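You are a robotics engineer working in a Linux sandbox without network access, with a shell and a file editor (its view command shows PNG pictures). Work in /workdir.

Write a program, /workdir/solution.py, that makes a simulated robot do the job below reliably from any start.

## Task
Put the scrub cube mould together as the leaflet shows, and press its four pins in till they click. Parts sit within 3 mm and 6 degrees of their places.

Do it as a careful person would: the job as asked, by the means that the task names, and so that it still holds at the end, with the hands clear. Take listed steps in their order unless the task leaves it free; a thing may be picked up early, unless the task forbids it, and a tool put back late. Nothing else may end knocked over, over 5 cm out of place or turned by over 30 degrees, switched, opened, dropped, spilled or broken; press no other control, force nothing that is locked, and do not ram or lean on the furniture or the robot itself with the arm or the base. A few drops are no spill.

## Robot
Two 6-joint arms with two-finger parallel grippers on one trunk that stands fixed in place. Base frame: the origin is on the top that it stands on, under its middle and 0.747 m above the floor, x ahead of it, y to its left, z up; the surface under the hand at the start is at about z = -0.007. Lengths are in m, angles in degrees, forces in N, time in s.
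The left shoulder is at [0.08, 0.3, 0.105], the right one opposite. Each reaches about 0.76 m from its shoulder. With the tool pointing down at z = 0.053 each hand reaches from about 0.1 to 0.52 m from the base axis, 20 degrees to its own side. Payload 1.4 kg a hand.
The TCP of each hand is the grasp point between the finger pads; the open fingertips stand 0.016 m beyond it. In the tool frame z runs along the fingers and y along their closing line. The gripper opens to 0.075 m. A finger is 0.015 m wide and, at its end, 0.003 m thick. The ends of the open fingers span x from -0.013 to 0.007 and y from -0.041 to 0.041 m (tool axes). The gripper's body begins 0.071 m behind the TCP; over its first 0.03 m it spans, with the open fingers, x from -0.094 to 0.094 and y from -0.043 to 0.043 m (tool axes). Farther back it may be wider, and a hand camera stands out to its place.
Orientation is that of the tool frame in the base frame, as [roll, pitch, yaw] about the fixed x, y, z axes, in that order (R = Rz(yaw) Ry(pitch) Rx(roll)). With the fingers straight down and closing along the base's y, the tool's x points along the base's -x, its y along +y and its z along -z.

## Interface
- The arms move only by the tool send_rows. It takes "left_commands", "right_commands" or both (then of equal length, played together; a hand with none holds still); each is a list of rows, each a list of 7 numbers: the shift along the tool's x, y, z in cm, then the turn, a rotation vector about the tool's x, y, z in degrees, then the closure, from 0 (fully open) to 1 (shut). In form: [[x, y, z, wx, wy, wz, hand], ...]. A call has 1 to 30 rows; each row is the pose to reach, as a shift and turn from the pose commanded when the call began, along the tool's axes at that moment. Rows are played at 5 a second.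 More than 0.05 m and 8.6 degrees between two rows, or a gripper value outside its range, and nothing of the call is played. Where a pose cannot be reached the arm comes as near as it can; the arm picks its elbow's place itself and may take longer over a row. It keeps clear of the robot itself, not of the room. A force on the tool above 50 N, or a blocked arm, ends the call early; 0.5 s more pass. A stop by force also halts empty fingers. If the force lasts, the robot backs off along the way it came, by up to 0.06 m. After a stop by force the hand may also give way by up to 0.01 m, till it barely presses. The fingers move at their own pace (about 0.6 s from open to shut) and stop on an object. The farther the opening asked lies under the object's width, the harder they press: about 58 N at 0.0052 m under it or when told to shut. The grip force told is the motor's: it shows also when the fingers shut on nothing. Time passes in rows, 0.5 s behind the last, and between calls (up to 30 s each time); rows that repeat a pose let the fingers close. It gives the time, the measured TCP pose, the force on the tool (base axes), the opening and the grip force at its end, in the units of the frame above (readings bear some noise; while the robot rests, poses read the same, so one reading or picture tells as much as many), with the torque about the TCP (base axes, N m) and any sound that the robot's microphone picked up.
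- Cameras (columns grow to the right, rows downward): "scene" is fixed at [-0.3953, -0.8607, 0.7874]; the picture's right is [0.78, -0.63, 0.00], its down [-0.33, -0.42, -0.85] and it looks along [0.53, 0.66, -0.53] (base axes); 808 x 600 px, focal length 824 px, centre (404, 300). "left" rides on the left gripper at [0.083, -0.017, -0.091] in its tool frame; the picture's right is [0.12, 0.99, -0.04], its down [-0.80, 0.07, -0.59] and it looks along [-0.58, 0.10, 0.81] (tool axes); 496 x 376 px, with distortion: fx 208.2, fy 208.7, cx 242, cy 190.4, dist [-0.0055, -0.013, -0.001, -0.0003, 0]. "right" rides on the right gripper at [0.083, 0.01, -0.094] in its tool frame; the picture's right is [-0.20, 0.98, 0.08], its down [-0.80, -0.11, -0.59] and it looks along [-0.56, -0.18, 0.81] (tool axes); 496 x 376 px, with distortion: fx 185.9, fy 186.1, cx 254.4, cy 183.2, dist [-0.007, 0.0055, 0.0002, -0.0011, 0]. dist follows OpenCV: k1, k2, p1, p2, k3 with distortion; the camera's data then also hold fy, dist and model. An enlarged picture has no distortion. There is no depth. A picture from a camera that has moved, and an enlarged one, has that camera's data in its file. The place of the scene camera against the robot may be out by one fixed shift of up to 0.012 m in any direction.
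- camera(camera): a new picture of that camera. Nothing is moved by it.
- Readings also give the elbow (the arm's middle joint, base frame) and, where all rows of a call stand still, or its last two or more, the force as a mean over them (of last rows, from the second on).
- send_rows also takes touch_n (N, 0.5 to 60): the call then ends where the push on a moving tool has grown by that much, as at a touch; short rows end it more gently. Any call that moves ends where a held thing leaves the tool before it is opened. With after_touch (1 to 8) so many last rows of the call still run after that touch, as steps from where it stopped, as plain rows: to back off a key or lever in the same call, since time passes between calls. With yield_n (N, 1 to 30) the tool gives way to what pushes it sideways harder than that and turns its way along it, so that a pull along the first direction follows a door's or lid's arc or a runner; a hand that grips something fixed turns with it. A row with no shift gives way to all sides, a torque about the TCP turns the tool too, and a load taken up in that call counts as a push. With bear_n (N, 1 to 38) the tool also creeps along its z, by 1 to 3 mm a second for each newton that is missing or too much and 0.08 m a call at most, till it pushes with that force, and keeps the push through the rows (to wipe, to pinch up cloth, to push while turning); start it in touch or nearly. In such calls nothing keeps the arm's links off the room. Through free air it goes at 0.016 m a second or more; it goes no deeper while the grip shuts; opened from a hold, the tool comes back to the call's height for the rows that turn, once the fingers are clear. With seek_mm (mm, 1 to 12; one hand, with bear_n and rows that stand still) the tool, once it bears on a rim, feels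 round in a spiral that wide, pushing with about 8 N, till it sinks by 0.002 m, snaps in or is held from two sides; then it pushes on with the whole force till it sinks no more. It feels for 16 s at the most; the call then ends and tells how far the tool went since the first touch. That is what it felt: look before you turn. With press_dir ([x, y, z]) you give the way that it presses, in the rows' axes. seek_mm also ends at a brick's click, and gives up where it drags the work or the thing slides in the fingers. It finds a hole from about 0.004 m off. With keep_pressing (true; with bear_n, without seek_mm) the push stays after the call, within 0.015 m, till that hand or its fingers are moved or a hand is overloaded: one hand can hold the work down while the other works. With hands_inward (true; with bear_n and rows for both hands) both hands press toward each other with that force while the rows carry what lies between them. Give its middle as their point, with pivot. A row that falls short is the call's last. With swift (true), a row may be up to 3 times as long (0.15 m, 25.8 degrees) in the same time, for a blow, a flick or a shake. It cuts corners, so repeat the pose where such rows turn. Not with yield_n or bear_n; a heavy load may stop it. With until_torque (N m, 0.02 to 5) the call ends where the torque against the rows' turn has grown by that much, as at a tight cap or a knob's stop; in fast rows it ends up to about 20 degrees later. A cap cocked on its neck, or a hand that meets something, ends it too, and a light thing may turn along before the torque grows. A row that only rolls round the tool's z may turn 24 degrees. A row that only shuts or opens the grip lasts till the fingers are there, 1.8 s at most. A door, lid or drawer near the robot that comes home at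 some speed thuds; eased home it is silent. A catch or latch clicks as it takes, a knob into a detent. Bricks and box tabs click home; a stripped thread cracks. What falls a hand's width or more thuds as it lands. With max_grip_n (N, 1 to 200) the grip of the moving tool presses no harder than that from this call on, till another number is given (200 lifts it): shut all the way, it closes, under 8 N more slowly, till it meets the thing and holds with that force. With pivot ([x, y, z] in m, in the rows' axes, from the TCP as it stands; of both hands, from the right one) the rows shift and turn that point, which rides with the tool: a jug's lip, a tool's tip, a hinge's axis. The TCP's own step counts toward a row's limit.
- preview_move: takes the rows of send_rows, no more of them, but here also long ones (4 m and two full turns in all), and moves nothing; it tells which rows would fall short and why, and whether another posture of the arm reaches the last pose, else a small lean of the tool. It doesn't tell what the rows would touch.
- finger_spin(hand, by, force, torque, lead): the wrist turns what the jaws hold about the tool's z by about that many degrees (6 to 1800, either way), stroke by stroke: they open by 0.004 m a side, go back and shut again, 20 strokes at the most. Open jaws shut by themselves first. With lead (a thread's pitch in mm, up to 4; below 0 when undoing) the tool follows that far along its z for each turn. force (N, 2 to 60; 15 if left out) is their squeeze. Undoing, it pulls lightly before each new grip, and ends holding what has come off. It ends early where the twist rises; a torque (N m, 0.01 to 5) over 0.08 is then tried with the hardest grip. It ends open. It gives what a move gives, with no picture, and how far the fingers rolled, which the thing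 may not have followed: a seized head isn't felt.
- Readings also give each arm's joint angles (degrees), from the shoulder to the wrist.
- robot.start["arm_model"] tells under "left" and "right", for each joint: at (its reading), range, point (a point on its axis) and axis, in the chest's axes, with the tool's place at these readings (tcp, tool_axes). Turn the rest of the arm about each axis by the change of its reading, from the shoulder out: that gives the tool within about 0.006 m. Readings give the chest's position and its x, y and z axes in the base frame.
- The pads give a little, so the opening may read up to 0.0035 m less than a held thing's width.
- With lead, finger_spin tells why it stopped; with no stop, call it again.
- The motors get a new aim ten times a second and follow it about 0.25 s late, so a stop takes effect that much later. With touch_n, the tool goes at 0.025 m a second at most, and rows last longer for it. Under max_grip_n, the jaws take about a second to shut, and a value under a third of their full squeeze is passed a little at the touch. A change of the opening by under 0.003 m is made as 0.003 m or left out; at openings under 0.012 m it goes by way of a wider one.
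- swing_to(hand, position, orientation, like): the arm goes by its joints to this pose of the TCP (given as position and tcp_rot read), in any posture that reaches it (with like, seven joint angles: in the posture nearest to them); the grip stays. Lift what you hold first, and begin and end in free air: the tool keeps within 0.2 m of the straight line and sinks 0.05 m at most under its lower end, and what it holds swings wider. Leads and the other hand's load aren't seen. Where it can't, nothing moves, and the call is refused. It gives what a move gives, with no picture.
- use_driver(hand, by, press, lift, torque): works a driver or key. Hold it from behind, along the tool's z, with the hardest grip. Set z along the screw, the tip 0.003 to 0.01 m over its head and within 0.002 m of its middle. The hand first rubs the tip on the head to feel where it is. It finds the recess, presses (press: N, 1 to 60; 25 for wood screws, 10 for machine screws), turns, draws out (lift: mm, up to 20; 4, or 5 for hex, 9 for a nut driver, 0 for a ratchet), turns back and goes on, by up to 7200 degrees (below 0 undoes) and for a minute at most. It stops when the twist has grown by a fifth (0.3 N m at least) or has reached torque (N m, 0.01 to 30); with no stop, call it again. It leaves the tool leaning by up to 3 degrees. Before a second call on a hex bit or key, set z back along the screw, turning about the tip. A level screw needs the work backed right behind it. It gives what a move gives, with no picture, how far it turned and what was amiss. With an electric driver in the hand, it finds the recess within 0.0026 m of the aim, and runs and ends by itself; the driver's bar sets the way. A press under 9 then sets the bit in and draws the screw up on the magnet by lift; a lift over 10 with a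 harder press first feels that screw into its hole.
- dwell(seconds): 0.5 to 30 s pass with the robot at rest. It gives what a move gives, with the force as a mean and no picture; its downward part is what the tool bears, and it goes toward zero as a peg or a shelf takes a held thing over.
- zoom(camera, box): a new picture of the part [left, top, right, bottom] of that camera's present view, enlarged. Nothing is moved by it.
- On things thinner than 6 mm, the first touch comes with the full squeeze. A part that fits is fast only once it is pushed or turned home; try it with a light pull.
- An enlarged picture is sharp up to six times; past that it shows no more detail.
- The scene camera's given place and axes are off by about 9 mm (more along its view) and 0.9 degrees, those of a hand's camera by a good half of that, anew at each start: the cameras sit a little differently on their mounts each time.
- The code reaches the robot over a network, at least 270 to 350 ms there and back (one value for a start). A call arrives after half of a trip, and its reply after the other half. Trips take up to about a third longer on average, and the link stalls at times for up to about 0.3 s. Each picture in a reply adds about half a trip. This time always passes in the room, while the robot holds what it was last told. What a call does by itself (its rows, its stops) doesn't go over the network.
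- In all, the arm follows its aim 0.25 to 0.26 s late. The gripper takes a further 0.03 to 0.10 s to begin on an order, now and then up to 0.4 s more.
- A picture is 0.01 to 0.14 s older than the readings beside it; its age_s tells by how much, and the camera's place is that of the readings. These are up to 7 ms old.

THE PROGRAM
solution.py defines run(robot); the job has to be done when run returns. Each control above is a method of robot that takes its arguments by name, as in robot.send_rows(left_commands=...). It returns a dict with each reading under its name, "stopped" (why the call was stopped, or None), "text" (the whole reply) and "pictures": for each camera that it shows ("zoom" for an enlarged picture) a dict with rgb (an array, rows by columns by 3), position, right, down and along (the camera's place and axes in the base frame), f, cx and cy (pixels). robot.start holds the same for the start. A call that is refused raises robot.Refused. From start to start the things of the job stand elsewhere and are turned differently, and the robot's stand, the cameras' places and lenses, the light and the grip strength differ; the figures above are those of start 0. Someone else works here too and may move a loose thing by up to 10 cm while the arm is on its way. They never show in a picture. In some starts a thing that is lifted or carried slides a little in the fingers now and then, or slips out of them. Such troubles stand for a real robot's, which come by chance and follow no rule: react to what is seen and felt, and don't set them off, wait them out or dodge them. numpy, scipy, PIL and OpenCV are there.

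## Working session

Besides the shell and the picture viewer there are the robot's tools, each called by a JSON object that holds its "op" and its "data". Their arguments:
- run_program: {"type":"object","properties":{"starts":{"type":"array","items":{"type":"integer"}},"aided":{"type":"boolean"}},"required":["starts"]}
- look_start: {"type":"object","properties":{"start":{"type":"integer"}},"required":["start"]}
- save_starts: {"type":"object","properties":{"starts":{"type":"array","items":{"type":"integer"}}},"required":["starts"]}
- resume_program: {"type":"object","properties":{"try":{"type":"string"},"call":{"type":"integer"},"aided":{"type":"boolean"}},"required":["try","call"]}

Start 0 reads:
time_s: 0.0
left_position: [0.3973, 0.2961, 0.1128]
left_tcp_rot: [-179.5, -1.2, 179.9]
left_force: [1.0, 0.5, 0.4]
left_wrist_torque: [-0.02, -0.02, 0.01]
left_gripper_width: 0.0751
left_grip_force: 0.0
left_joint angles: [0.4, 25.6, 0.0, 76.2, 79.4, 89.5, 0.3]
left_elbow: [0.1939, 0.299, 0.343]
right_position: [0.3984, -0.2964, 0.1184]
right_tcp_rot: [179.7, -1.8, 179.9]
right_force: [0.1, 0.6, 0.5]
right_wrist_torque: [0.01, -0.03, 0.01]
right_gripper_width: 0.0751
right_grip_force: 0.1
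right_joint angles: [0.4, 26.6, 0.0, 73.5, 81.7, 89.7, 0.5]
right_elbow: [0.198, -0.2988, 0.3411]
chest position: [-0.0001, 0.0001, 0.1049]
chest axes: [[1.0, 0.0, 0.0], [0.0, 1.0, 0.0], [0.0, 0.0, 1.0]]
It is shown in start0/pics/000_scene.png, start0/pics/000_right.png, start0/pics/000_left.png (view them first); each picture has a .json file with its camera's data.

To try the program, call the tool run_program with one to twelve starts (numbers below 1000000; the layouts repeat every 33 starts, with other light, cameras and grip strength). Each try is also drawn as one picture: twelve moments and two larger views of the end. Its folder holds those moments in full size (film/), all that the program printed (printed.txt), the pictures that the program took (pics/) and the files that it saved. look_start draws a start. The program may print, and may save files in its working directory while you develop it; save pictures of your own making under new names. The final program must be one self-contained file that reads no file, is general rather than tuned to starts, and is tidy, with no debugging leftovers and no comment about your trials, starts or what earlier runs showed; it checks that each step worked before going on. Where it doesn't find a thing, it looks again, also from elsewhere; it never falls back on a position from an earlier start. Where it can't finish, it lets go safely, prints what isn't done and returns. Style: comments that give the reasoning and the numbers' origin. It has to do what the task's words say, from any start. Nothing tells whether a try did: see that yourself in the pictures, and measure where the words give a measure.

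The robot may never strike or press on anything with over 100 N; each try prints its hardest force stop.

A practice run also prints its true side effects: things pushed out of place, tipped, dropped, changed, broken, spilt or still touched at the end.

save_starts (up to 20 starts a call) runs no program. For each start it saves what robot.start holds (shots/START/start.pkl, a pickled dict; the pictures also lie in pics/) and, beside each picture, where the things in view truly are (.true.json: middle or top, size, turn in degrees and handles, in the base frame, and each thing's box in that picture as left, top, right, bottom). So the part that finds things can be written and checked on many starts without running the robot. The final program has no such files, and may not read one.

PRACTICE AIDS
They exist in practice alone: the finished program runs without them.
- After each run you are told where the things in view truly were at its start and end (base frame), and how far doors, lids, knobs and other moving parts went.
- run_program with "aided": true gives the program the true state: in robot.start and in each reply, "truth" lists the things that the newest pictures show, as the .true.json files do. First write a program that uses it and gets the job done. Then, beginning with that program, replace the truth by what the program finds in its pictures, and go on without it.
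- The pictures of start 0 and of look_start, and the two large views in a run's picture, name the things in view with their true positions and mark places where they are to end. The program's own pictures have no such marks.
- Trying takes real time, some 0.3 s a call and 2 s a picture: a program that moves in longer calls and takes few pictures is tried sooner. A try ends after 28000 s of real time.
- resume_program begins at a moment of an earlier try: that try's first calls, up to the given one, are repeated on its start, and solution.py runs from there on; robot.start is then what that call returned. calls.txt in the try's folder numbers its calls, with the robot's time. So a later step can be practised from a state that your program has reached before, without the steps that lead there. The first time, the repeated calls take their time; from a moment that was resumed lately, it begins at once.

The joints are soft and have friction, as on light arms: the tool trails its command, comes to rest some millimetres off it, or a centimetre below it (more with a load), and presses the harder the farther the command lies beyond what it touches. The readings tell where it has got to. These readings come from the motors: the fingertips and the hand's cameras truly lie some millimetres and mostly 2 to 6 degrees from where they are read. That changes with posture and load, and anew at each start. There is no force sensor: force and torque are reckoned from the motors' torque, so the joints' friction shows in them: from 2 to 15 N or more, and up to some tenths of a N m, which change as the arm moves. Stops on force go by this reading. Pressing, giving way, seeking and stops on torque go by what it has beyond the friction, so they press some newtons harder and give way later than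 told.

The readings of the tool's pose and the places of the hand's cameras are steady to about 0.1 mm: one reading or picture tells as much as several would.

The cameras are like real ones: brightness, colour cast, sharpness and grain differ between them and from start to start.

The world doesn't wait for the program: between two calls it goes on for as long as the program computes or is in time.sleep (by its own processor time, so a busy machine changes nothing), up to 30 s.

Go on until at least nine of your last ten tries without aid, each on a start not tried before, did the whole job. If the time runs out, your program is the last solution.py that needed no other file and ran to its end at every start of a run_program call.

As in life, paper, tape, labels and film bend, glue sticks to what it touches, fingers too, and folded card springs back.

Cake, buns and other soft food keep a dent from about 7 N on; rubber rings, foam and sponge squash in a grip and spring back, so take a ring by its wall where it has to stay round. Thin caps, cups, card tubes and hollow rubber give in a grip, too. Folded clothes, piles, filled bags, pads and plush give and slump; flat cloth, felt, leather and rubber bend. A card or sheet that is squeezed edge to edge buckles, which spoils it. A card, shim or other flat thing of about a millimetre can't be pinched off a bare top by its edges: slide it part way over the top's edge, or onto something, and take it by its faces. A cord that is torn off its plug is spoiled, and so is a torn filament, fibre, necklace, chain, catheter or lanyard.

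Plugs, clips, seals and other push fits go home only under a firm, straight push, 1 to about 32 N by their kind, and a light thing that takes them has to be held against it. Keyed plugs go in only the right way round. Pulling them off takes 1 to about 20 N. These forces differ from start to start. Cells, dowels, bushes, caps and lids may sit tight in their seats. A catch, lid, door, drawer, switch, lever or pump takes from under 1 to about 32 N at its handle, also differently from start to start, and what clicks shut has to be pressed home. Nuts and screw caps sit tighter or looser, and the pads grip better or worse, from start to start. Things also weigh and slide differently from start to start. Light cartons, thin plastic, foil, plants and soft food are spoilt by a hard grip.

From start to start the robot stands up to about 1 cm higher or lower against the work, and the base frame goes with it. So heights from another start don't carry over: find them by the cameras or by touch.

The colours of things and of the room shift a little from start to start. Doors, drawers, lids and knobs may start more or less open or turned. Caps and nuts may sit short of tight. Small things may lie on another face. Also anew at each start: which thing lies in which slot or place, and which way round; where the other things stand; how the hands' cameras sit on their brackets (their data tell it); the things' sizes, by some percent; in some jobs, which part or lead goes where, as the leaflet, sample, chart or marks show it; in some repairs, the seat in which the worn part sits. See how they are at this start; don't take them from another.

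```bash
cd /workdir && ls -laR . | head -50 && cat start0/pics/*.json
```

```text
.:
total 16
drwxr-xr-x  4 agent agent 4096 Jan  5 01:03 .
drwxr-xr-x 22 root  root  4096 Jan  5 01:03 ..
drwxr-xr-x  2 agent agent 4096 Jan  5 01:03 pics
drwxr-xr-x  3 agent agent 4096 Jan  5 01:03 start0

./pics:
total 8
drwxr-xr-x 2 agent agent 4096 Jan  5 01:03 .
drwxr-xr-x 4 agent agent 4096 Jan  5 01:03 ..

./start0:
total 12
drwxr-xr-x 3 agent agent 4096 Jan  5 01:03 .
drwxr-xr-x 4 agent agent 4096 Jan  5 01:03 ..
drwxr-xr-x 2 agent agent 4096 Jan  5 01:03 pics

./start0/pics:
total 1252
drwxr-xr-x 2 agent agent   4096 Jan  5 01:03 .
drwxr-xr-x 3 agent agent   4096 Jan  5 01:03 ..
-rw-r--r-- 1 agent agent    276 Jan  1  1970 000_left.json
-rw-r--r-- 1 agent agent 249217 Jan  1  1970 000_left.png
-rw-r--r-- 1 agent agent    277 Jan  1  1970 000_right.json
-rw-r--r-- 1 agent agent 274396 Jan  1  1970 000_right.png
-rw-r--r-- 1 agent agent    199 Jan  1  1970 000_scene.json
-rw-r--r-- 1 agent agent 733225 Jan  1  1970 000_scene.png
{"position": [0.3153, 0.2794, 0.2054], "right": [-0.1155, 0.9928, 0.0316], "down": [0.8159, 0.0767, 0.5731], "along": [0.5665, 0.0921, -0.8189], "f": 208.2, "cx": 242.0, "cy": 190.4, "fy": 208.7, "dist": [-0.0055, -0.013, -0.001, -0.0003, 0], "model": "radial", "age_s": 0.03}{"position": [0.3189, -0.2861, 0.2164], "right": [0.1976, 0.9768, -0.0821], "down": [0.8186, -0.1185, 0.562], "along": [0.5392, -0.1784, -0.823], "f": 185.9, "cx": 254.4, "cy": 183.2, "fy": 186.1, "dist": [-0.007, 0.0055, 0.0002, -0.0011, 0], "model": "radial", "age_s": 0.032}{"position": [-0.3953, -0.8607, 0.7874], "right": [0.7787, -0.6273, 0.0], "down": [-0.3344, -0.4151, -0.8461], "along": [0.5308, 0.6589, -0.533], "f": 824.2, "cx": 404.0, "cy": 300.0, "age_s": 0.045}
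```

View /workdir/start0/pics/000_scene.png

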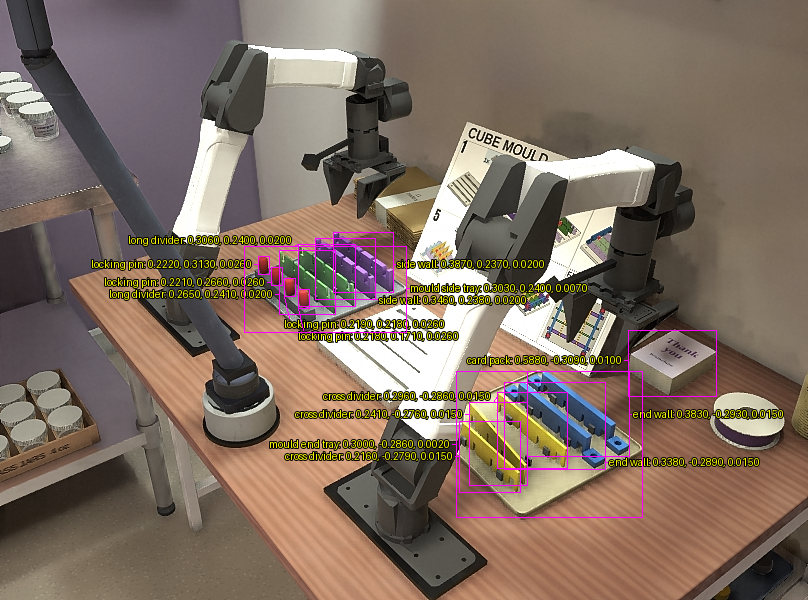

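View /workdir/start0/pics/000_right.png

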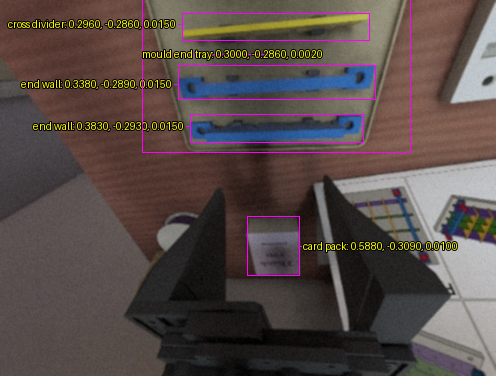

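View /workdir/start0/pics/000_left.png

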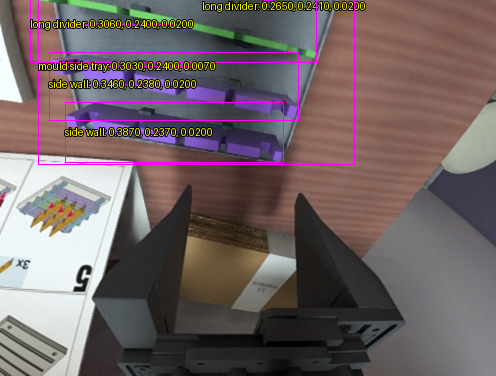

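{"op": "save_starts", "data": {"starts": [0,1,2,3,4,5,6,7,8,9,10,11,12,13,14,15,16,17,18,19]}}

```text
shots/0: start.pkl, pics/000_scene.true.json, pics/000_right.true.json, pics/000_left.true.json
shots/1: start.pkl, pics/000_scene.true.json, pics/000_right.true.json, pics/000_left.true.json
shots/2: start.pkl, pics/000_scene.true.json, pics/000_right.true.json, pics/000_left.true.json
shots/3: start.pkl, pics/000_scene.true.json, pics/000_right.true.json, pics/000_left.true.json
shots/4: start.pkl, pics/000_scene.true.json, pics/000_right.true.json, pics/000_left.true.json
shots/5: start.pkl, pics/000_scene.true.json, pics/000_right.true.json, pics/000_left.true.json
shots/6: start.pkl, pics/000_scene.true.json, pics/000_right.true.json, pics/000_left.true.json
shots/7: start.pkl, pics/000_scene.true.json, pics/000_right.true.json, pics/000_left.true.json
shots/8: start.pkl, pics/000_scene.true.json, pics/000_right.true.json, pics/000_left.true.json
shots/9: start.pkl, pics/000_scene.true.json, pics/000_right.true.json, pics/000_left.true.json
shots/10: start.pkl, pics/000_scene.true.json, pics/000_right.true.json, pics/000_left.true.json
shots/11: start.pkl, pics/000_scene.true.json, pics/000_right.true.json, pics/000_left.true.json
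shots/12: start.pkl, pics/000_scene.true.json, pics/000_right.true.json, pics/000_left.true.json
shots/13: start.pkl, pics/000_scene.true.json, pics/000_right.true.json, pics/000_left.true.json
shots/14: start.pkl, pics/000_scene.true.json, pics/000_right.true.json, pics/000_left.true.json
shots/15: start.pkl, pics/000_scene.true.json, pics/000_right.true.json, pics/000_left.true.json
shots/16: start.pkl, pics/000_scene.true.json, pics/000_right.true.json, pics/000_left.true.json
shots/17: start.pkl, pics/000_scene.true.json, pics/000_right.true.json, pics/000_left.true.json
shots/18: start.pkl, pics/000_scene.true.json, pics/000_right.true.json, pics/000_left.true.json
shots/19: start.pkl, pics/000_scene.true.json, pics/000_right.true.json, pics/000_left.true.json
```

{"op": "look_start", "data": {"start": 1}}

```text
time_s: 0.0
left_position: [0.3956, 0.2961, 0.1154]
left_tcp_rot: [-179.6, -1.6, -180.0]
left_force: [-0.1, 0.0, 0.3]
left_wrist_torque: [0.02, -0.02, 0.0]
left_gripper_width: 0.075
left_grip_force: 0.0
left_joint angles: [0.4, 25.6, 0.0, 75.5, 80.4, 89.6, 0.4]
left_elbow: [0.194, 0.2988, 0.3429]
right_position: [0.3978, -0.2958, 0.1167]
right_tcp_rot: [179.5, -2.0, -179.9]
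right_force: [-0.1, 0.5, 0.3]
right_wrist_torque: [0.06, -0.03, 0.02]
right_gripper_width: 0.075
right_grip_force: 0.0
right_joint angles: [0.4, 26.6, 0.0, 73.9, 81.5, 89.5, 0.3]
right_elbow: [0.1979, -0.299, 0.3411]
chest position: [0.0002, 0.0001, 0.1049]
chest axes: [[1.0, 0.0, 0.0], [0.0, 1.0, 0.0], [0.0, 0.0, 1.0]]
pictures: runs/002_start1/pics/000_scene.png, runs/002_start1/pics/000_right.png, runs/002_start1/pics/000_left.png
```

```bash
cd /workdir && cat shots/0/pics/000_scene.true.json; echo; ls shots/0/pics; python3 -c "
import pickle
d=pickle.load(open('shots/0/start.pkl','rb'))
for k,v in d.items():
    if k!='pictures': print(k,v)
for k,v in d['pictures'].items():
    print(k,{a:(b if a!='rgb' else b.shape) for a,b in v.items()})
"; nproc; free -g; python3 -c "import cv2,scipy,numpy;print(cv2.__version__,scipy.__version__,numpy.__version__)"; pip list 2>/dev/null
```

```text
{"time_s": 0.0, "things": [{"name": "side wall", "centre": [0.346, 0.238, 0.02], "size": [0.185, 0.009, 0.043], "yaw": -92.0, "tilt": 0, "foot_top_z": [-0.002, 0.042], "box": [315, 238, 375, 299]}, {"name": "side wall", "centre": [0.387, 0.237, 0.02], "size": [0.185, 0.009, 0.043], "yaw": 88.0, "tilt": 0, "foot_top_z": [-0.002, 0.042], "box": [333, 232, 393, 292]}, {"name": "long divider", "centre": [0.265, 0.241, 0.02], "size": [0.185, 0.004, 0.043], "yaw": -92.0, "tilt": 0, "foot_top_z": [-0.002, 0.042], "box": [279, 250, 335, 314]}, {"name": "long divider", "centre": [0.306, 0.24, 0.02], "size": [0.185, 0.004, 0.043], "yaw": -92.0, "tilt": 0, "foot_top_z": [-0.002, 0.042], "box": [298, 244, 355, 306]}, {"name": "end wall", "centre": [0.338, -0.289, 0.015], "size": [0.191, 0.019, 0.034], "yaw": 85.0, "tilt": 0, "foot_top_z": [-0.002, 0.032], "box": [504, 382, 605, 469]}, {"name": "end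 wall", "centre": [0.383, -0.293, 0.015], "size": [0.191, 0.019, 0.034], "yaw": 85.0, "tilt": 0, "foot_top_z": [-0.002, 0.032], "box": [527, 371, 629, 456]}, {"name": "cross divider", "centre": [0.216, -0.279, 0.015], "size": [0.142, 0.004, 0.034], "yaw": 85.0, "tilt": 0, "foot_top_z": [-0.002, 0.032], "box": [459, 421, 520, 492]}, {"name": "cross divider", "centre": [0.241, -0.276, 0.015], "size": [0.142, 0.004, 0.034], "yaw": 78.0, "tilt": 0, "foot_top_z": [-0.002, 0.032], "box": [469, 402, 527, 485]}, {"name": "cross divider", "centre": [0.296, -0.286, 0.015], "size": [0.142, 0.004, 0.034], "yaw": 85.0, "tilt": 0, "foot_top_z": [-0.002, 0.032], "box": [497, 392, 567, 468]}, {"name": "locking pin", "centre": [0.222, 0.313, 0.026], "size": [0.017, 0.017, 0.048], "yaw": -92.0, "tilt": 0, "foot_top_z": [0.002, 0.05], "box": [258, 256, 269, 274]}, {"name": "locking pin", "centre": [0.221, 0.266, 0.026], "size": [0.017, 0.017, 0.048], "yaw": -55.0, "tilt": 0, "foot_top_z": [0.002, 0.05], "box": [271, 267, 282, 285]}, {"name": "locking pin", "centre": [0.219, 0.218, 0.026], "size": [0.017, 0.017, 0.048], "yaw": 107.0, "tilt": 0, "foot_top_z": [0.002, 0.05], "box": [284, 278, 295, 296]}, {"name": "locking pin", "centre": [0.218, 0.171, 0.026], "size": [0.017, 0.017, 0.048], "yaw": -92.0, "tilt": 0, "foot_top_z": [0.002, 0.05], "box": [298, 289, 309, 308]}, {"name": "mould end tray", "centre": [0.3, -0.286, 0.002], "size": [0.217, 0.222, 0.018], "yaw": -95.0, "tilt": 0, "foot_top_z": [-0.007, 0.011], "box": [456, 371, 642, 517]}, {"name": "mould side tray", "centre": [0.303, 0.24, 0.007], "size": [0.217, 0.222, 0.027], "yaw": -92.0, "tilt": 0, "foot_top_z": [-0.007, 0.021], "box": [244, 246, 406, 332]}, {"name": "card pack", "centre": [0.588, -0.309, 0.01], "size": [0.078, 0.111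, 0.033], "yaw": -90.0, "tilt": 0, "foot_top_z": [-0.007, 0.027], "box": [628, 330, 716, 396]}]}
000_left.json
000_left.png
000_left.true.json
000_right.json
000_right.png
000_right.true.json
000_scene.json
000_scene.png
000_scene.true.json
stopped None
text time_s: 0.0
left_position: [0.3973, 0.2961, 0.1128]
left_tcp_rot: [-179.5, -1.2, 179.9]
left_force: [1.0, 0.5, 0.4]
left_wrist_torque: [-0.02, -0.02, 0.01]
left_gripper_width: 0.0751
left_grip_force: 0.0
left_joint angles: [0.4, 25.6, 0.0, 76.2, 79.4, 89.5, 0.3]
left_elbow: [0.1939, 0.299, 0.343]
right_position: [0.3984, -0.2964, 0.1184]
right_tcp_rot: [179.7, -1.8, 179.9]
right_force: [0.1, 0.6, 0.5]
right_wrist_torque: [0.01, -0.03, 0.01]
right_gripper_width: 0.0751
right_grip_force: 0.1
right_joint angles: [0.4, 26.6, 0.0, 73.5, 81.7, 89.7, 0.5]
right_elbow: [0.198, -0.2988, 0.3411]
chest position: [-0.0001, 0.0001, 0.1049]
chest axes: [[1.0, 0.0, 0.0], [0.0, 1.0, 0.0], [0.0, 0.0, 1.0]]
time_s 0.0
left_position [0.3973, 0.2961, 0.1128]
left_tcp_rot [-179.5, -1.2, 179.9]
left_force [1.0, 0.5, 0.4]
left_wrist_torque [-0.02, -0.02, 0.01]
left_gripper_width 0.0751
left_grip_force 0.0
left_joint angles [0.4, 25.6, 0.0, 76.2, 79.4, 89.5, 0.3]
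left_elbow [0.1939, 0.299, 0.343]
right_position [0.3984, -0.2964, 0.1184]
right_tcp_rot [179.7, -1.8, 179.9]
right_force [0.1, 0.6, 0.5]
right_wrist_torque [0.01, -0.03, 0.01]
right_gripper_width 0.0751
right_grip_force 0.1
right_joint angles [0.4, 26.6, 0.0, 73.5, 81.7, 89.7, 0.5]
right_elbow [0.198, -0.2988, 0.3411]
chest position [-0.0001, 0.0001, 0.1049]
chest axes [[1.0, 0.0, 0.0], [0.0, 1.0, 0.0], [0.0, 0.0, 1.0]]
arm_model {'left': {'at': [0.4, 25.57, 0.0, 76.19, 79.39, 89.53, 0.34], 'range': [[-148.0, 173.0], [-88.0, 118.0], [0.0, 0.0], [2.0, 175.0], [-88.0, 88.0], [2.0, 178.0], [-118.0, 118.0]], 'point': [[0.06, 0.3, -0.0409], [0.08, 0.2998, 0.0], [0.08, 0.2998, 0.0], [0.194, 0.299, 0.2382], [0.446, 0.2973, 0.247], [0.484, 0.2971, 0.1722], [0.4438, 0.2971, 0.1377]], 'axis': [[0.0, 0.0, -1.0], [0.0069, 1.0, 0.0], [0.0, 0.0, 0.0], [0.0069, 1.0, 0.0], [0.0069, 1.0, 0.0], [0.9998, -0.0069, -0.0202], [0.0202, 0.0081, 0.9998]], 'slides': [False, False, False, False, False, False, False], 'tcp': [0.3972, 0.296, 0.0076], 'tool_axes': [[-0.9998, 0.0009, 0.0202], [0.0008, 1.0, -0.0081], [-0.0202, -0.0081, -0.9998]]}, 'right': {'at': [0.38, 26.61, 0.0, 73.48, 81.71, 89.67, 0.5], 'range': [[-148.0, 173.0], [-88.0, 118.0], [0.0, 0.0], [2.0, 175.0], [-88.0, 88.0], [2.0, 178.0], [-118.0, 118.0]], 'point': [[0.06, -0.3, -0.0409], [0.08, -0.2998, 0.0], [0.08, -0.2998, 0.0], [0.1983, -0.2991, 0.2361], [0.45, -0.2974, 0.2522], [0.4871, -0.2972, 0.177], [0.4466, -0.2972, 0.143]], 'axis': [[0.0, 0.0, 1.0], [-0.0067, 1.0, 0.0], [0.0, 0.0, 0.0], [-0.0067, 1.0, 0.0], [-0.0067, 1.0, 0.0], [-0.9995, -0.0067, 0.0314], [-0.0314, 0.0055, -0.9995]], 'slides': [False, False, False, False, False, False, False], 'tcp': [0.3985, -0.2964, 0.0134], 'tool_axes': [[-0.9995, 0.002, 0.0315], [0.0022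, 1.0, 0.0055], [-0.0314, 0.0055, -0.9995]]}}
scene {'position': array([-0.3953, -0.8607,  0.7874]), 'right': array([ 0.7787, -0.6273,  0.    ]), 'down': array([-0.3344, -0.4151, -0.8461]), 'along': array([ 0.5308,  0.6589, -0.533 ]), 'f': 824.2, 'cx': 404.0, 'cy': 300.0, 'age_s': 0.045, 'rgb': (600, 808, 3)}
right {'position': array([ 0.3189, -0.2861,  0.2164]), 'right': array([ 0.1976,  0.9768, -0.0821]), 'down': array([ 0.8186, -0.1185,  0.562 ]), 'along': array([ 0.5392, -0.1784, -0.823 ]), 'f': 185.9, 'cx': 254.4, 'cy': 183.2, 'fy': 186.1, 'dist': array([-0.007 ,  0.0055,  0.0002, -0.0011,  0.    ]), 'model': 'radial', 'age_s': 0.032, 'rgb': (376, 496, 3)}
left {'position': array([0.3153, 0.2794, 0.2054]), 'right': array([-0.1155,  0.9928,  0.0316]), 'down': array([0.8159, 0.0767, 0.5731]), 'along': array([ 0.5665,  0.0921, -0.8189]), 'f': 208.2, 'cx': 242.0, 'cy': 190.4, 'fy': 208.7, 'dist': array([-0.0055, -0.013 , -0.001 , -0.0003,  0.    ]), 'model': 'radial', 'age_s': 0.03, 'rgb': (376, 496, 3)}
2
               total        used        free      shared  buff/cache   available
Mem:               3           0           3           0           0           3
Swap:              0           0           0
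4.12.0 1.16.1 2.3.5
```

View /workdir/runs/002_start1/pics/000_scene.png

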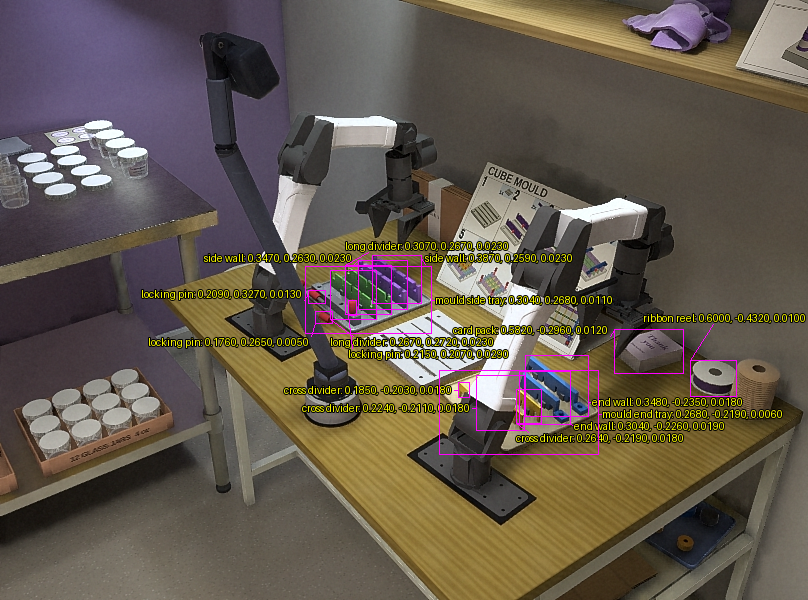

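{"op": "save_starts", "data": {"starts": [20,21,22,23,24,25,26,27,28,29,30,31,32,33,34,35,36,37,38,39]}}

```text
shots/20: start.pkl, pics/000_scene.true.json, pics/000_right.true.json, pics/000_left.true.json
shots/21: start.pkl, pics/000_scene.true.json, pics/000_right.true.json, pics/000_left.true.json
shots/22: start.pkl, pics/000_scene.true.json, pics/000_right.true.json, pics/000_left.true.json
shots/23: start.pkl, pics/000_scene.true.json, pics/000_right.true.json, pics/000_left.true.json
shots/24: start.pkl, pics/000_scene.true.json, pics/000_right.true.json, pics/000_left.true.json
shots/25: start.pkl, pics/000_scene.true.json, pics/000_right.true.json, pics/000_left.true.json
shots/26: start.pkl, pics/000_scene.true.json, pics/000_right.true.json, pics/000_left.true.json
shots/27: start.pkl, pics/000_scene.true.json, pics/000_right.true.json, pics/000_left.true.json
shots/28: start.pkl, pics/000_scene.true.json, pics/000_right.true.json, pics/000_left.true.json
shots/29: start.pkl, pics/000_scene.true.json, pics/000_right.true.json, pics/000_left.true.json
shots/30: start.pkl, pics/000_scene.true.json, pics/000_right.true.json, pics/000_left.true.json
shots/31: start.pkl, pics/000_scene.true.json, pics/000_right.true.json, pics/000_left.true.json
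shots/32: start.pkl, pics/000_scene.true.json, pics/000_right.true.json, pics/000_left.true.json
shots/33: start.pkl, pics/000_scene.true.json, pics/000_right.true.json, pics/000_left.true.json
shots/34: start.pkl, pics/000_scene.true.json, pics/000_right.true.json, pics/000_left.true.json
shots/35: start.pkl, pics/000_scene.true.json, pics/000_right.true.json, pics/000_left.true.json
shots/36: start.pkl, pics/000_scene.true.json, pics/000_right.true.json, pics/000_left.true.json
shots/37: start.pkl, pics/000_scene.true.json, pics/000_right.true.json, pics/000_left.true.json
shots/38: start.pkl, pics/000_scene.true.json, pics/000_right.true.json, pics/000_left.true.json
shots/39: start.pkl, pics/000_scene.true.json, pics/000_right.true.json, pics/000_left.true.json
```

```bash
cd /workdir && cat > tab.py <<'E'
import json,sys,pickle
def things(s):
    T={}
    for c in ['scene','left','right']:
        for t in json.load(open(f'shots/{s}/pics/000_{c}.true.json'))['things']:
            T[(t['name'],tuple(t.get('centre',t.get('top',[]))))]=t
    return [T[k] for k in sorted(T)]
if __name__=='__main__':
  for s in map(int,sys.argv[1:]):
    d=pickle.load(open(f'shots/{s}/start.pkl','rb'))
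    print('---',s,d['pictures']['scene']['position'],d['pictures']['scene']['f'])
    for t in things(s):
        print('  ',t['name'],t['centre'],t['size'],t['yaw'],t['tilt'],t['foot_top_z'],{k:v for k,v in t.items() if k not in('name','centre','size','yaw','tilt','foot_top_z','box')} or '')
E
python3 tab.py 1 2 3 4 5 6 33 34
```

```text
--- 1 [-0.7149 -0.9885  0.971 ] 824.2
   card pack [0.582, -0.296, 0.012] [0.078, 0.107, 0.031] -107.0 0 [-0.003, 0.028] 
   cross divider [0.185, -0.203, 0.018] [0.14, 0.004, 0.034] 79.0 0 [0.002, 0.035] 
   cross divider [0.224, -0.211, 0.018] [0.14, 0.004, 0.034] 79.0 0 [0.002, 0.035] 
   cross divider [0.264, -0.219, 0.018] [0.14, 0.004, 0.034] -101.0 0 [0.002, 0.035] 
   end wall [0.304, -0.226, 0.019] [0.189, 0.019, 0.034] 79.0 0 [0.002, 0.035] 
   end wall [0.348, -0.235, 0.018] [0.189, 0.019, 0.034] 79.0 0 [0.002, 0.035] 
   locking pin [0.176, 0.265, 0.005] [0.017, 0.017, 0.048] -175.0 90 [-0.006, 0.017] 
   locking pin [0.209, 0.327, 0.013] [0.017, 0.017, 0.048] -53.0 82 [0.001, 0.026] 
   locking pin [0.215, 0.207, 0.029] [0.017, 0.017, 0.048] -96.0 0 [0.005, 0.053] 
   long divider [0.267, 0.272, 0.023] [0.183, 0.004, 0.043] -96.0 0 [0.002, 0.045] 
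   long divider [0.307, 0.267, 0.023] [0.183, 0.004, 0.043] -96.0 0 [0.002, 0.045] 
   mould end tray [0.268, -0.219, 0.006] [0.215, 0.219, 0.018] -101.0 0 [-0.003, 0.015] 
   mould side tray [0.304, 0.268, 0.011] [0.215, 0.219, 0.027] -96.0 0 [-0.003, 0.024] 
   ribbon reel [0.6, -0.432, 0.01] [0.084, 0.084, 0.026] -45.0 0 [-0.003, 0.023] 
   side wall [0.347, 0.263, 0.023] [0.183, 0.009, 0.043] -96.0 0 [0.002, 0.045] 
   side wall [0.387, 0.259, 0.023] [0.183, 0.009, 0.043] 84.0 0 [0.002, 0.045] 
--- 2 [-0.2068 -0.2772  0.8702] 687.5
   cross divider [0.189, -0.19, 0.019] [0.154, 0.004, 0.037] 89.0 0 [0.001, 0.037] 
   cross divider [0.233, -0.19, 0.019] [0.154, 0.004, 0.037] 89.0 0 [0.001, 0.037] 
   cross divider [0.294, -0.195, 0.019] [0.154, 0.004, 0.037] 87.0 0 [0.001, 0.037] 
   end wall [0.322, -0.192, 0.019] [0.207, 0.02, 0.037] 89.0 0 [0.001, 0.037] 
   end wall [0.371, -0.193, 0.019] [0.207, 0.02, 0.037] 89.0 0 [0.001, 0.037] 
   locking pin [0.204, 0.233, 0.031] [0.018, 0.018, 0.052] -91.0 0 [0.005, 0.057] 
   locking pin [0.211, 0.517, 0.005] [0.018, 0.018, 0.052] -90.0 90 [-0.008, 0.018] 
   locking pin [0.229, 0.285, 0.01] [0.018, 0.018, 0.052] 171.0 90 [-0.001, 0.02] 
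   locking pin [0.303, 0.533, 0.005] [0.018, 0.018, 0.052] -92.0 90 [-0.008, 0.018] 
   long divider [0.255, 0.309, 0.024] [0.201, 0.004, 0.047] -91.0 0 [0.001, 0.048] 
   long divider [0.299, 0.308, 0.024] [0.201, 0.004, 0.047] -91.0 0 [0.001, 0.048] 
   mould end tray [0.281, -0.191, 0.005] [0.235, 0.24, 0.019] -91.0 0 [-0.005, 0.015] 
   mould side tray [0.296, 0.308, 0.01] [0.235, 0.24, 0.03] -91.0 0 [-0.005, 0.025] 
   ribbon reel [0.587, -0.379, 0.01] [0.083, 0.083, 0.028] -66.0 0 [-0.005, 0.024] 
   side wall [0.343, 0.307, 0.024] [0.201, 0.01, 0.047] -91.0 0 [0.001, 0.048] 
   side wall [0.387, 0.307, 0.024] [0.201, 0.01, 0.047] 89.0 0 [0.001, 0.048] 
--- 3 [-0.1254 -0.4959  0.7803] 700.6
   cross divider [0.211, -0.247, 0.02] [0.159, 0.004, 0.038] 97.0 0 [0.001, 0.039] 
   cross divider [0.256, -0.241, 0.02] [0.159, 0.004, 0.038] 97.0 0 [0.001, 0.039] 
   cross divider [0.301, -0.235, 0.02] [0.159, 0.004, 0.038] 97.0 0 [0.001, 0.039] 
   end wall [0.347, -0.229, 0.02] [0.214, 0.021, 0.038] 97.0 0 [0.001, 0.039] 
   end wall [0.397, -0.222, 0.02] [0.214, 0.021, 0.038] 97.0 0 [0.001, 0.039] 
   locking pin [0.129, 0.228, 0.01] [0.019, 0.019, 0.054] -168.0 102 [-0.005, 0.026] 
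   locking pin [0.172, 0.184, 0.033] [0.019, 0.019, 0.054] -84.0 0 [0.006, 0.06] 
   locking pin [0.173, 0.401, 0.005] [0.019, 0.019, 0.054] 97.0 90 [-0.008, 0.019] 
   locking pin [0.209, 0.404, 0.009] [0.019, 0.019, 0.054] 161.0 99 [-0.008, 0.027] 
   long divider [0.215, 0.268, 0.026] [0.207, 0.004, 0.049] -84.0 0 [0.001, 0.05] 
   long divider [0.26, 0.272, 0.026] [0.207, 0.004, 0.049] -84.0 0 [0.001, 0.05] 
   mailer bundle [0.556, 0.45, 0.017] [0.29, 0.157, 0.042] -83.0 0 [-0.004, 0.038] 
   mould end tray [0.305, -0.234, 0.006] [0.243, 0.248, 0.02] -83.0 0 [-0.004, 0.016] 
   mould side tray [0.257, 0.272, 0.011] [0.243, 0.248, 0.031] -84.0 0 [-0.004, 0.027] 
   side wall [0.305, 0.277, 0.026] [0.207, 0.011, 0.049] -84.0 0 [0.001, 0.05] 
   side wall [0.35, 0.281, 0.026] [0.207, 0.011, 0.049] 96.0 0 [0.001, 0.05] 
--- 4 [-0.212  -0.3406  0.7761] 759.4
   card pack [0.601, -0.253, 0.014] [0.078, 0.11, 0.033] -75.0 0 [-0.003, 0.03] 
   cross divider [0.206, -0.184, 0.02] [0.152, 0.004, 0.037] 89.0 0 [0.002, 0.039] 
   cross divider [0.25, -0.185, 0.02] [0.152, 0.004, 0.037] 89.0 0 [0.002, 0.039] 
   cross divider [0.293, -0.185, 0.02] [0.152, 0.004, 0.037] 89.0 0 [0.002, 0.039] 
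   end wall [0.338, -0.186, 0.02] [0.205, 0.02, 0.037] 89.0 0 [0.002, 0.039] 
   end wall [0.387, -0.186, 0.02] [0.205, 0.02, 0.037] 89.0 0 [0.002, 0.039] 
   locking pin [0.224, 0.33, 0.032] [0.018, 0.018, 0.052] 56.0 5 [0.005, 0.058] 
   locking pin [0.235, 0.26, 0.032] [0.018, 0.018, 0.052] -95.0 0 [0.006, 0.058] 
   locking pin [0.268, 0.359, 0.011] [0.018, 0.018, 0.052] 175.0 90 [-0.001, 0.023] 
   locking pin [0.275, 0.466, 0.009] [0.018, 0.018, 0.052] 42.0 98 [-0.006, 0.024] 
   long divider [0.29, 0.332, 0.025] [0.199, 0.004, 0.047] -95.0 0 [0.002, 0.049] 
   long divider [0.333, 0.329, 0.025] [0.199, 0.004, 0.047] -95.0 0 [0.002, 0.049] 
   mould end tray [0.297, -0.185, 0.007] [0.233, 0.239, 0.019] -91.0 0 [-0.003, 0.016] 
   mould side tray [0.33, 0.329, 0.012] [0.233, 0.239, 0.029] -95.0 0 [-0.003, 0.026] 
   side wall [0.377, 0.325, 0.025] [0.199, 0.01, 0.047] -95.0 0 [0.002, 0.049] 
   side wall [0.42, 0.322, 0.025] [0.199, 0.01, 0.047] 85.0 0 [0.002, 0.049] 
--- 5 [-0.2704  0.7134  1.1528] 824.2
   cross divider [0.172, -0.213, 0.023] [0.158, 0.004, 0.038] 86.0 0 [0.004, 0.042] 
   cross divider [0.219, -0.239, 0.023] [0.158, 0.004, 0.038] 85.0 0 [0.004, 0.042] 
   cross divider [0.278, -0.221, 0.023] [0.158, 0.004, 0.038] 89.0 0 [0.004, 0.042] 
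   end wall [0.325, -0.222, 0.023] [0.213, 0.021, 0.038] 89.0 0 [0.004, 0.042] 
   end wall [0.375, -0.223, 0.023] [0.213, 0.021, 0.038] 89.0 0 [0.004, 0.042] 
   locking pin [0.175, 0.363, 0.009] [0.019, 0.019, 0.054] -28.0 90 [-0.004, 0.021] 
   locking pin [0.243, 0.278, 0.035] [0.019, 0.019, 0.054] -96.0 0 [0.009, 0.062] 
   locking pin [0.268, 0.51, 0.008] [0.019, 0.019, 0.054] 85.0 90 [-0.005, 0.022] 
   locking pin [0.283, 0.401, 0.014] [0.019, 0.019, 0.054] 76.0 90 [0.004, 0.023] 
   long divider [0.301, 0.352, 0.029] [0.207, 0.004, 0.049] -96.0 0 [0.004, 0.053] 
   long divider [0.346, 0.347, 0.029] [0.207, 0.004, 0.049] -96.0 0 [0.004, 0.053] 
   mould end tray [0.283, -0.221, 0.009] [0.243, 0.248, 0.02] -91.0 0 [-0.001, 0.019] 
   mould side tray [0.343, 0.347, 0.014] [0.243, 0.248, 0.031] -96.0 0 [-0.001, 0.03] 
   ribbon reel [0.57, -0.335, 0.014] [0.092, 0.092, 0.03] -136.0 0 [-0.001, 0.029] 
   side wall [0.391, 0.342, 0.029] [0.207, 0.011, 0.049] -96.0 0 [0.004, 0.053] 
   side wall [0.436, 0.338, 0.029] [0.207, 0.011, 0.049] 84.0 0 [0.004, 0.053] 
--- 6 [ 0.0683 -0.4977  0.863 ] 646.5
   cross divider [0.221, -0.288, 0.015] [0.14, 0.004, 0.034] 95.0 0 [-0.002, 0.032] 
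   cross divider [0.261, -0.284, 0.015] [0.14, 0.004, 0.034] 95.0 0 [-0.002, 0.032] 
   cross divider [0.301, -0.28, 0.015] [0.14, 0.004, 0.034] 95.0 0 [-0.002, 0.032] 
   end wall [0.342, -0.276, 0.015] [0.189, 0.019, 0.034] 95.0 0 [-0.002, 0.032] 
   end wall [0.387, -0.272, 0.015] [0.189, 0.019, 0.034] 95.0 0 [-0.002, 0.032] 
   locking pin [0.135, 0.213, 0.006] [0.017, 0.017, 0.048] -131.0 101 [-0.009, 0.02] 
   locking pin [0.138, 0.344, 0.006] [0.017, 0.017, 0.048] 119.0 102 [-0.009, 0.021] 
   locking pin [0.178, 0.161, 0.026] [0.017, 0.017, 0.048] -85.0 0 [0.002, 0.05] 
   locking pin [0.194, 0.231, 0.007] [0.017, 0.017, 0.048] 8.0 90 [-0.002, 0.016] 
   long divider [0.217, 0.235, 0.02] [0.183, 0.004, 0.043] -85.0 0 [-0.002, 0.041] 
   long divider [0.257, 0.239, 0.02] [0.183, 0.004, 0.043] -85.0 0 [-0.002, 0.041] 
   mailer bundle [0.572, 0.413, 0.017] [0.283, 0.143, 0.047] -83.0 0 [-0.006, 0.041] 
   mould end tray [0.305, -0.28, 0.003] [0.215, 0.22, 0.018] -85.0 0 [-0.006, 0.011] 
   mould side tray [0.254, 0.239, 0.007] [0.215, 0.22, 0.027] -85.0 0 [-0.006, 0.021] 
   side wall [0.297, 0.242, 0.02] [0.183, 0.009, 0.043] -85.0 0 [-0.002, 0.041] 
   side wall [0.337, 0.246, 0.02] [0.183, 0.009, 0.043] 95.0 0 [-0.002, 0.041] 
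--- 33 [-0.2203  0.6343  1.0849] 824.2
   card pack [0.588, -0.309, 0.01] [0.078, 0.111, 0.033] -90.0 0 [-0.007, 0.027] 
   cross divider [0.216, -0.279, 0.015] [0.142, 0.004, 0.034] 85.0 0 [-0.002, 0.032] 
   cross divider [0.241, -0.276, 0.015] [0.142, 0.004, 0.034] 78.0 0 [-0.002, 0.032] 
   cross divider [0.296, -0.286, 0.015] [0.142, 0.004, 0.034] 85.0 0 [-0.002, 0.032] 
   end wall [0.338, -0.289, 0.015] [0.191, 0.019, 0.034] 85.0 0 [-0.002, 0.032] 
   end wall [0.383, -0.293, 0.015] [0.191, 0.019, 0.034] 85.0 0 [-0.002, 0.032] 
   locking pin [0.218, 0.171, 0.026] [0.017, 0.017, 0.048] -92.0 0 [0.002, 0.05] 
   locking pin [0.221, 0.266, 0.026] [0.017, 0.017, 0.048] -55.0 0 [0.002, 0.05] 
   locking pin [0.222, 0.313, 0.026] [0.017, 0.017, 0.048] -92.0 0 [0.002, 0.05] 
   long divider [0.265, 0.241, 0.02] [0.185, 0.004, 0.043] -92.0 0 [-0.002, 0.042] 
   long divider [0.306, 0.24, 0.02] [0.185, 0.004, 0.043] -92.0 0 [-0.002, 0.042] 
   mailer bundle [0.618, 0.363, 0.016] [0.286, 0.16, 0.046] -101.0 0 [-0.007, 0.039] 
   mould end tray [0.3, -0.286, 0.002] [0.217, 0.222, 0.018] -95.0 0 [-0.007, 0.011] 
   mould side tray [0.303, 0.24, 0.007] [0.217, 0.222, 0.027] -92.0 0 [-0.007, 0.021] 
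   side wall [0.346, 0.238, 0.02] [0.185, 0.009, 0.043] -92.0 0 [-0.002, 0.042] 
   side wall [0.387, 0.237, 0.02] [0.185, 0.009, 0.043] 88.0 0 [-0.002, 0.042] 
--- 34 [-0.275  -0.4203  0.697 ] 735.4
   card pack [0.582, -0.296, 0.012] [0.078, 0.107, 0.031] -107.0 0 [-0.003, 0.028] 
   cross divider [0.185, -0.203, 0.018] [0.14, 0.004, 0.034] 79.0 0 [0.002, 0.035] 
   cross divider [0.224, -0.211, 0.018] [0.14, 0.004, 0.034] 79.0 0 [0.002, 0.035] 
   cross divider [0.264, -0.219, 0.018] [0.14, 0.004, 0.034] -101.0 0 [0.002, 0.035] 
   end wall [0.304, -0.226, 0.019] [0.189, 0.019, 0.034] 79.0 0 [0.002, 0.035] 
   end wall [0.348, -0.235, 0.018] [0.189, 0.019, 0.034] 79.0 0 [0.002, 0.035] 
   locking pin [0.13, 0.284, 0.005] [0.017, 0.017, 0.048] 162.0 90 [-0.005, 0.016] 
   locking pin [0.203, 0.41, 0.005] [0.017, 0.017, 0.048] -73.0 90 [-0.003, 0.014] 
   locking pin [0.209, 0.327, 0.013] [0.017, 0.017, 0.048] -53.0 82 [0.001, 0.026] 
   locking pin [0.215, 0.207, 0.029] [0.017, 0.017, 0.048] -96.0 0 [0.005, 0.053] 
   long divider [0.267, 0.272, 0.023] [0.183, 0.004, 0.043] -96.0 0 [0.002, 0.045] 
   long divider [0.307, 0.267, 0.023] [0.183, 0.004, 0.043] -96.0 0 [0.002, 0.045] 
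   mould end tray [0.268, -0.219, 0.006] [0.215, 0.219, 0.018] -101.0 0 [-0.003, 0.015] 
   mould side tray [0.304, 0.268, 0.011] [0.215, 0.219, 0.027] -96.0 0 [-0.003, 0.024] 
   side wall [0.347, 0.263, 0.023] [0.183, 0.009, 0.043] -96.0 0 [0.002, 0.045] 
   side wall [0.387, 0.259, 0.023] [0.183, 0.009, 0.043] 84.0 0 [0.002, 0.045] 
```

```bash
cd /workdir && mkdir -p v && cat > mont.py <<'E'
import cv2,sys,numpy as np
def mont(ims,cols,out,scale=1.0,labels=None):
    h=max(i.shape[0] for i in ims);w=max(i.shape[1] for i in ims)
    rows=(len(ims)+cols-1)//cols
    M=np.zeros((rows*h,cols*w,3),np.uint8)
    for k,i in enumerate(ims):
        i=i.copy()
        if labels: cv2.putText(i,str(labels[k]),(5,22),0,0.7,(0,255,255),2)
        M[k//cols*h:k//cols*h+i.shape[0],k%cols*w:k%cols*w+i.shape[1]]=i
    if scale!=1: M=cv2.resize(M,None,fx=scale,fy=scale,interpolation=cv2.INTER_AREA if scale<1 else cv2.INTER_CUBIC)
    cv2.imwrite(out,M)
if __name__=='__main__':
    out,cols,scale=sys.argv[1],int(sys.argv[2]),float(sys.argv[3])
    mont([cv2.imread(f) for f in sys.argv[4:]],cols,out,scale,[ '/'.join(f.split('/')[1:]).replace('pics/','')[-22:] for f in sys.argv[4:]])
E
python3 mont.py v/m.png 2 1 shots/{2,3,4,5}/pics/000_scene.png
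python3 - <<'E'
from tab import *
for s in range(40):
    T=things(s)
    print(s,end=' ')
    for t in T:
        if t['name']=='locking pin': print(t['centre'],t['tilt'],end=' | ')
    print([ (t['name'],t['centre'],t['size'],t['yaw']) for t in T if 'base' in t['name']], [ (t['name'],t['tilt']) for t in T if t['tilt']!=0 and t['name']!='locking pin'])
print(set(t['name'] for s in range(40) for t in things(s)))
E
```

```text
0 [0.218, 0.171, 0.026] 0 | [0.219, 0.218, 0.026] 0 | [0.221, 0.266, 0.026] 0 | [0.222, 0.313, 0.026] 0 | [] []
1 [0.176, 0.265, 0.005] 90 | [0.209, 0.327, 0.013] 82 | [0.215, 0.207, 0.029] 0 | [] []
2 [0.204, 0.233, 0.031] 0 | [0.211, 0.517, 0.005] 90 | [0.229, 0.285, 0.01] 90 | [0.303, 0.533, 0.005] 90 | [] []
3 [0.129, 0.228, 0.01] 102 | [0.172, 0.184, 0.033] 0 | [0.173, 0.401, 0.005] 90 | [0.209, 0.404, 0.009] 99 | [] []
4 [0.224, 0.33, 0.032] 5 | [0.235, 0.26, 0.032] 0 | [0.268, 0.359, 0.011] 90 | [0.275, 0.466, 0.009] 98 | [] []
5 [0.175, 0.363, 0.009] 90 | [0.243, 0.278, 0.035] 0 | [0.268, 0.51, 0.008] 90 | [0.283, 0.401, 0.014] 90 | [] []
6 [0.135, 0.213, 0.006] 101 | [0.138, 0.344, 0.006] 102 | [0.178, 0.161, 0.026] 0 | [0.194, 0.231, 0.007] 90 | [] []
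7 [0.197, 0.541, 0.017] 90 | [0.202, 0.359, 0.031] 0 | [0.203, 0.406, 0.031] 0 | [0.245, 0.56, 0.006] 90 | [] []
8 [0.166, 0.376, 0.009] 90 | [0.242, 0.296, 0.035] 0 | [0.25, 0.398, 0.035] 0 | [('mould base', [0.306, 0.112, 0.009], [0.221, 0.215, 0.018], -95.0)] []
9 [0.19, 0.35, 0.009] 90 | [0.234, 0.299, 0.036] 0 | [0.237, 0.404, 0.036] 0 | [('mould base', [0.309, 0.121, 0.009], [0.226, 0.22, 0.019], -92.0)] []
10 [0.203, 0.365, 0.008] 91 | [0.223, 0.308, 0.025] 0 | [0.246, 0.403, 0.021] 0 | [('mould base', [0.298, 0.127, 0.0], [0.214, 0.208, 0.018], -90.0)] []
11 [0.235, 0.429, 0.011] 90 | [0.25, 0.261, 0.026] 0 | [0.254, 0.311, 0.026] 0 | [0.258, 0.361, 0.026] 0 | [] []
12 [0.191, 0.31, 0.007] 90 | [0.23, 0.162, 0.032] 0 | [0.234, 0.212, 0.032] 0 | [0.295, 0.36, 0.011] 100 | [] []
13 [0.137, 0.226, 0.004] 90 | [0.17, 0.371, 0.004] 90 | [0.191, 0.175, 0.028] 0 | [0.224, 0.374, 0.004] 90 | [] []
14 [0.158, 0.432, 0.008] 90 | [0.16, 0.52, 0.013] 102 | [0.205, 0.38, 0.035] 0 | [0.215, 0.563, 0.013] 90 | [] []
15 [0.185, 0.305, 0.0] 90 | [0.225, 0.237, 0.026] 0 | [0.235, 0.338, 0.026] 0 | [] []
16 [0.218, 0.245, 0.029] 0 | [0.227, 0.339, 0.029] 0 | [0.231, 0.385, 0.029] 0 | [0.25, 0.301, 0.01] 90 | [] []
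17 [0.197, 0.27, 0.031] 0 | [0.202, 0.385, 0.035] 4 | [0.219, 0.212, 0.035] 0 | [0.335, 0.444, 0.008] 90 | [] []
18 [0.144, 0.269, 0.003] 69 | [0.171, 0.391, 0.005] 91 | [0.198, 0.212, 0.025] 0 | [0.212, 0.411, 0.004] 102 | [] []
19 [0.216, 0.185, 0.028] 0 | [0.217, 0.234, 0.028] 0 | [0.233, 0.361, 0.009] 84 | [0.284, 0.383, 0.003] 90 | [] []
20 [0.164, 0.298, 0.01] 85 | [0.189, 0.254, 0.028] 0 | [0.194, 0.204, 0.028] 0 | [0.201, 0.383, 0.007] 92 | [] [('mailer bundle', 90)]
21 [0.145, 0.247, -0.001] 90 | [0.203, 0.15, 0.024] 0 | [0.204, 0.247, 0.024] 0 | [0.223, 0.36, -0.001] 90 | [] [('mailer bundle', 90)]
22 [0.2, 0.328, 0.004] 90 | [0.238, 0.282, 0.024] 0 | [0.252, 0.222, 0.028] 0 | [] []
23 [0.174, 0.316, 0.004] 90 | [0.192, 0.435, 0.004] 90 | [0.229, 0.242, 0.03] 0 | [('mould base', [0.302, 0.061, 0.004], [0.216, 0.21, 0.018], -91.0)] []
24 [0.131, 0.494, 0.008] 90 | [0.187, 0.5, 0.034] 8 | [0.206, 0.393, 0.035] 0 | [0.234, 0.487, 0.014] 90 | [] []
25 [0.193, 0.288, 0.0] 90 | [0.239, 0.21, 0.026] 0 | [0.243, 0.308, 0.026] 0 | [0.297, 0.402, 0.005] 102 | [] []
26 [0.139, 0.435, 0.009] 90 | [0.214, 0.368, 0.036] 0 | [0.214, 0.525, 0.036] 0 | [0.232, 0.481, 0.035] 5 | [] []
27 [0.157, 0.288, 0.009] 90 | [0.204, 0.365, 0.018] 92 | [0.212, 0.213, 0.036] 0 | [0.239, 0.322, 0.036] 4 | [] []
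28 [0.246, 0.2, 0.03] 0 | [0.253, 0.295, 0.03] 0 | [0.262, 0.37, 0.012] 95 | [0.276, 0.241, 0.01] 90 | [] []
29 [0.228, 0.308, 0.03] 0 | [0.251, 0.355, 0.011] 90 | [0.268, 0.435, 0.011] 90 | [('mould base', [0.284, 0.119, 0.006], [0.206, 0.2, 0.017], -95.0)] []
30 [0.113, 0.471, -0.001] 90 | [0.143, 0.538, 0.024] 6 | [0.175, 0.395, 0.024] 0 | [0.177, 0.635, -0.001] 90 | [] []
31 [0.183, 0.26, 0.003] 100 | [0.208, 0.416, 0.0] 90 | [0.218, 0.172, 0.024] 0 | [0.262, 0.385, 0.0] 90 | [] []
32 [0.205, 0.373, 0.01] 102 | [0.233, 0.285, 0.03] 0 | [0.249, 0.459, 0.016] 106 | [0.318, 0.47, 0.009] 99 | [] []
33 [0.218, 0.171, 0.026] 0 | [0.221, 0.266, 0.026] 0 | [0.222, 0.313, 0.026] 0 | [] []
34 [0.13, 0.284, 0.005] 90 | [0.203, 0.41, 0.005] 90 | [0.209, 0.327, 0.013] 82 | [0.215, 0.207, 0.029] 0 | [] []
35 [0.204, 0.233, 0.031] 0 | [0.212, 0.447, 0.004] 90 | [0.229, 0.285, 0.01] 90 | [0.304, 0.476, 0.005] 90 | [] []
36 [0.128, 0.228, 0.01] 102 | [0.172, 0.184, 0.033] 0 | [0.211, 0.407, 0.009] 98 | [] []
37 [0.224, 0.33, 0.032] 5 | [0.235, 0.26, 0.032] 0 | [0.272, 0.359, 0.011] 90 | [0.306, 0.508, 0.006] 90 | [] []
38 [0.185, 0.363, 0.009] 90 | [0.243, 0.278, 0.035] 0 | [0.265, 0.501, 0.008] 90 | [0.283, 0.401, 0.014] 90 | [] []
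39 [0.137, 0.343, 0.006] 102 | [0.138, 0.214, 0.006] 102 | [0.178, 0.161, 0.026] 0 | [0.192, 0.231, 0.007] 90 | [] []
{'cross divider', 'locking pin', 'twine spool', 'mould base', 'card pack', 'mailer bundle', 'mould side tray', 'side wall', 'ribbon reel', 'long divider', 'end wall', 'mould end tray'}
```

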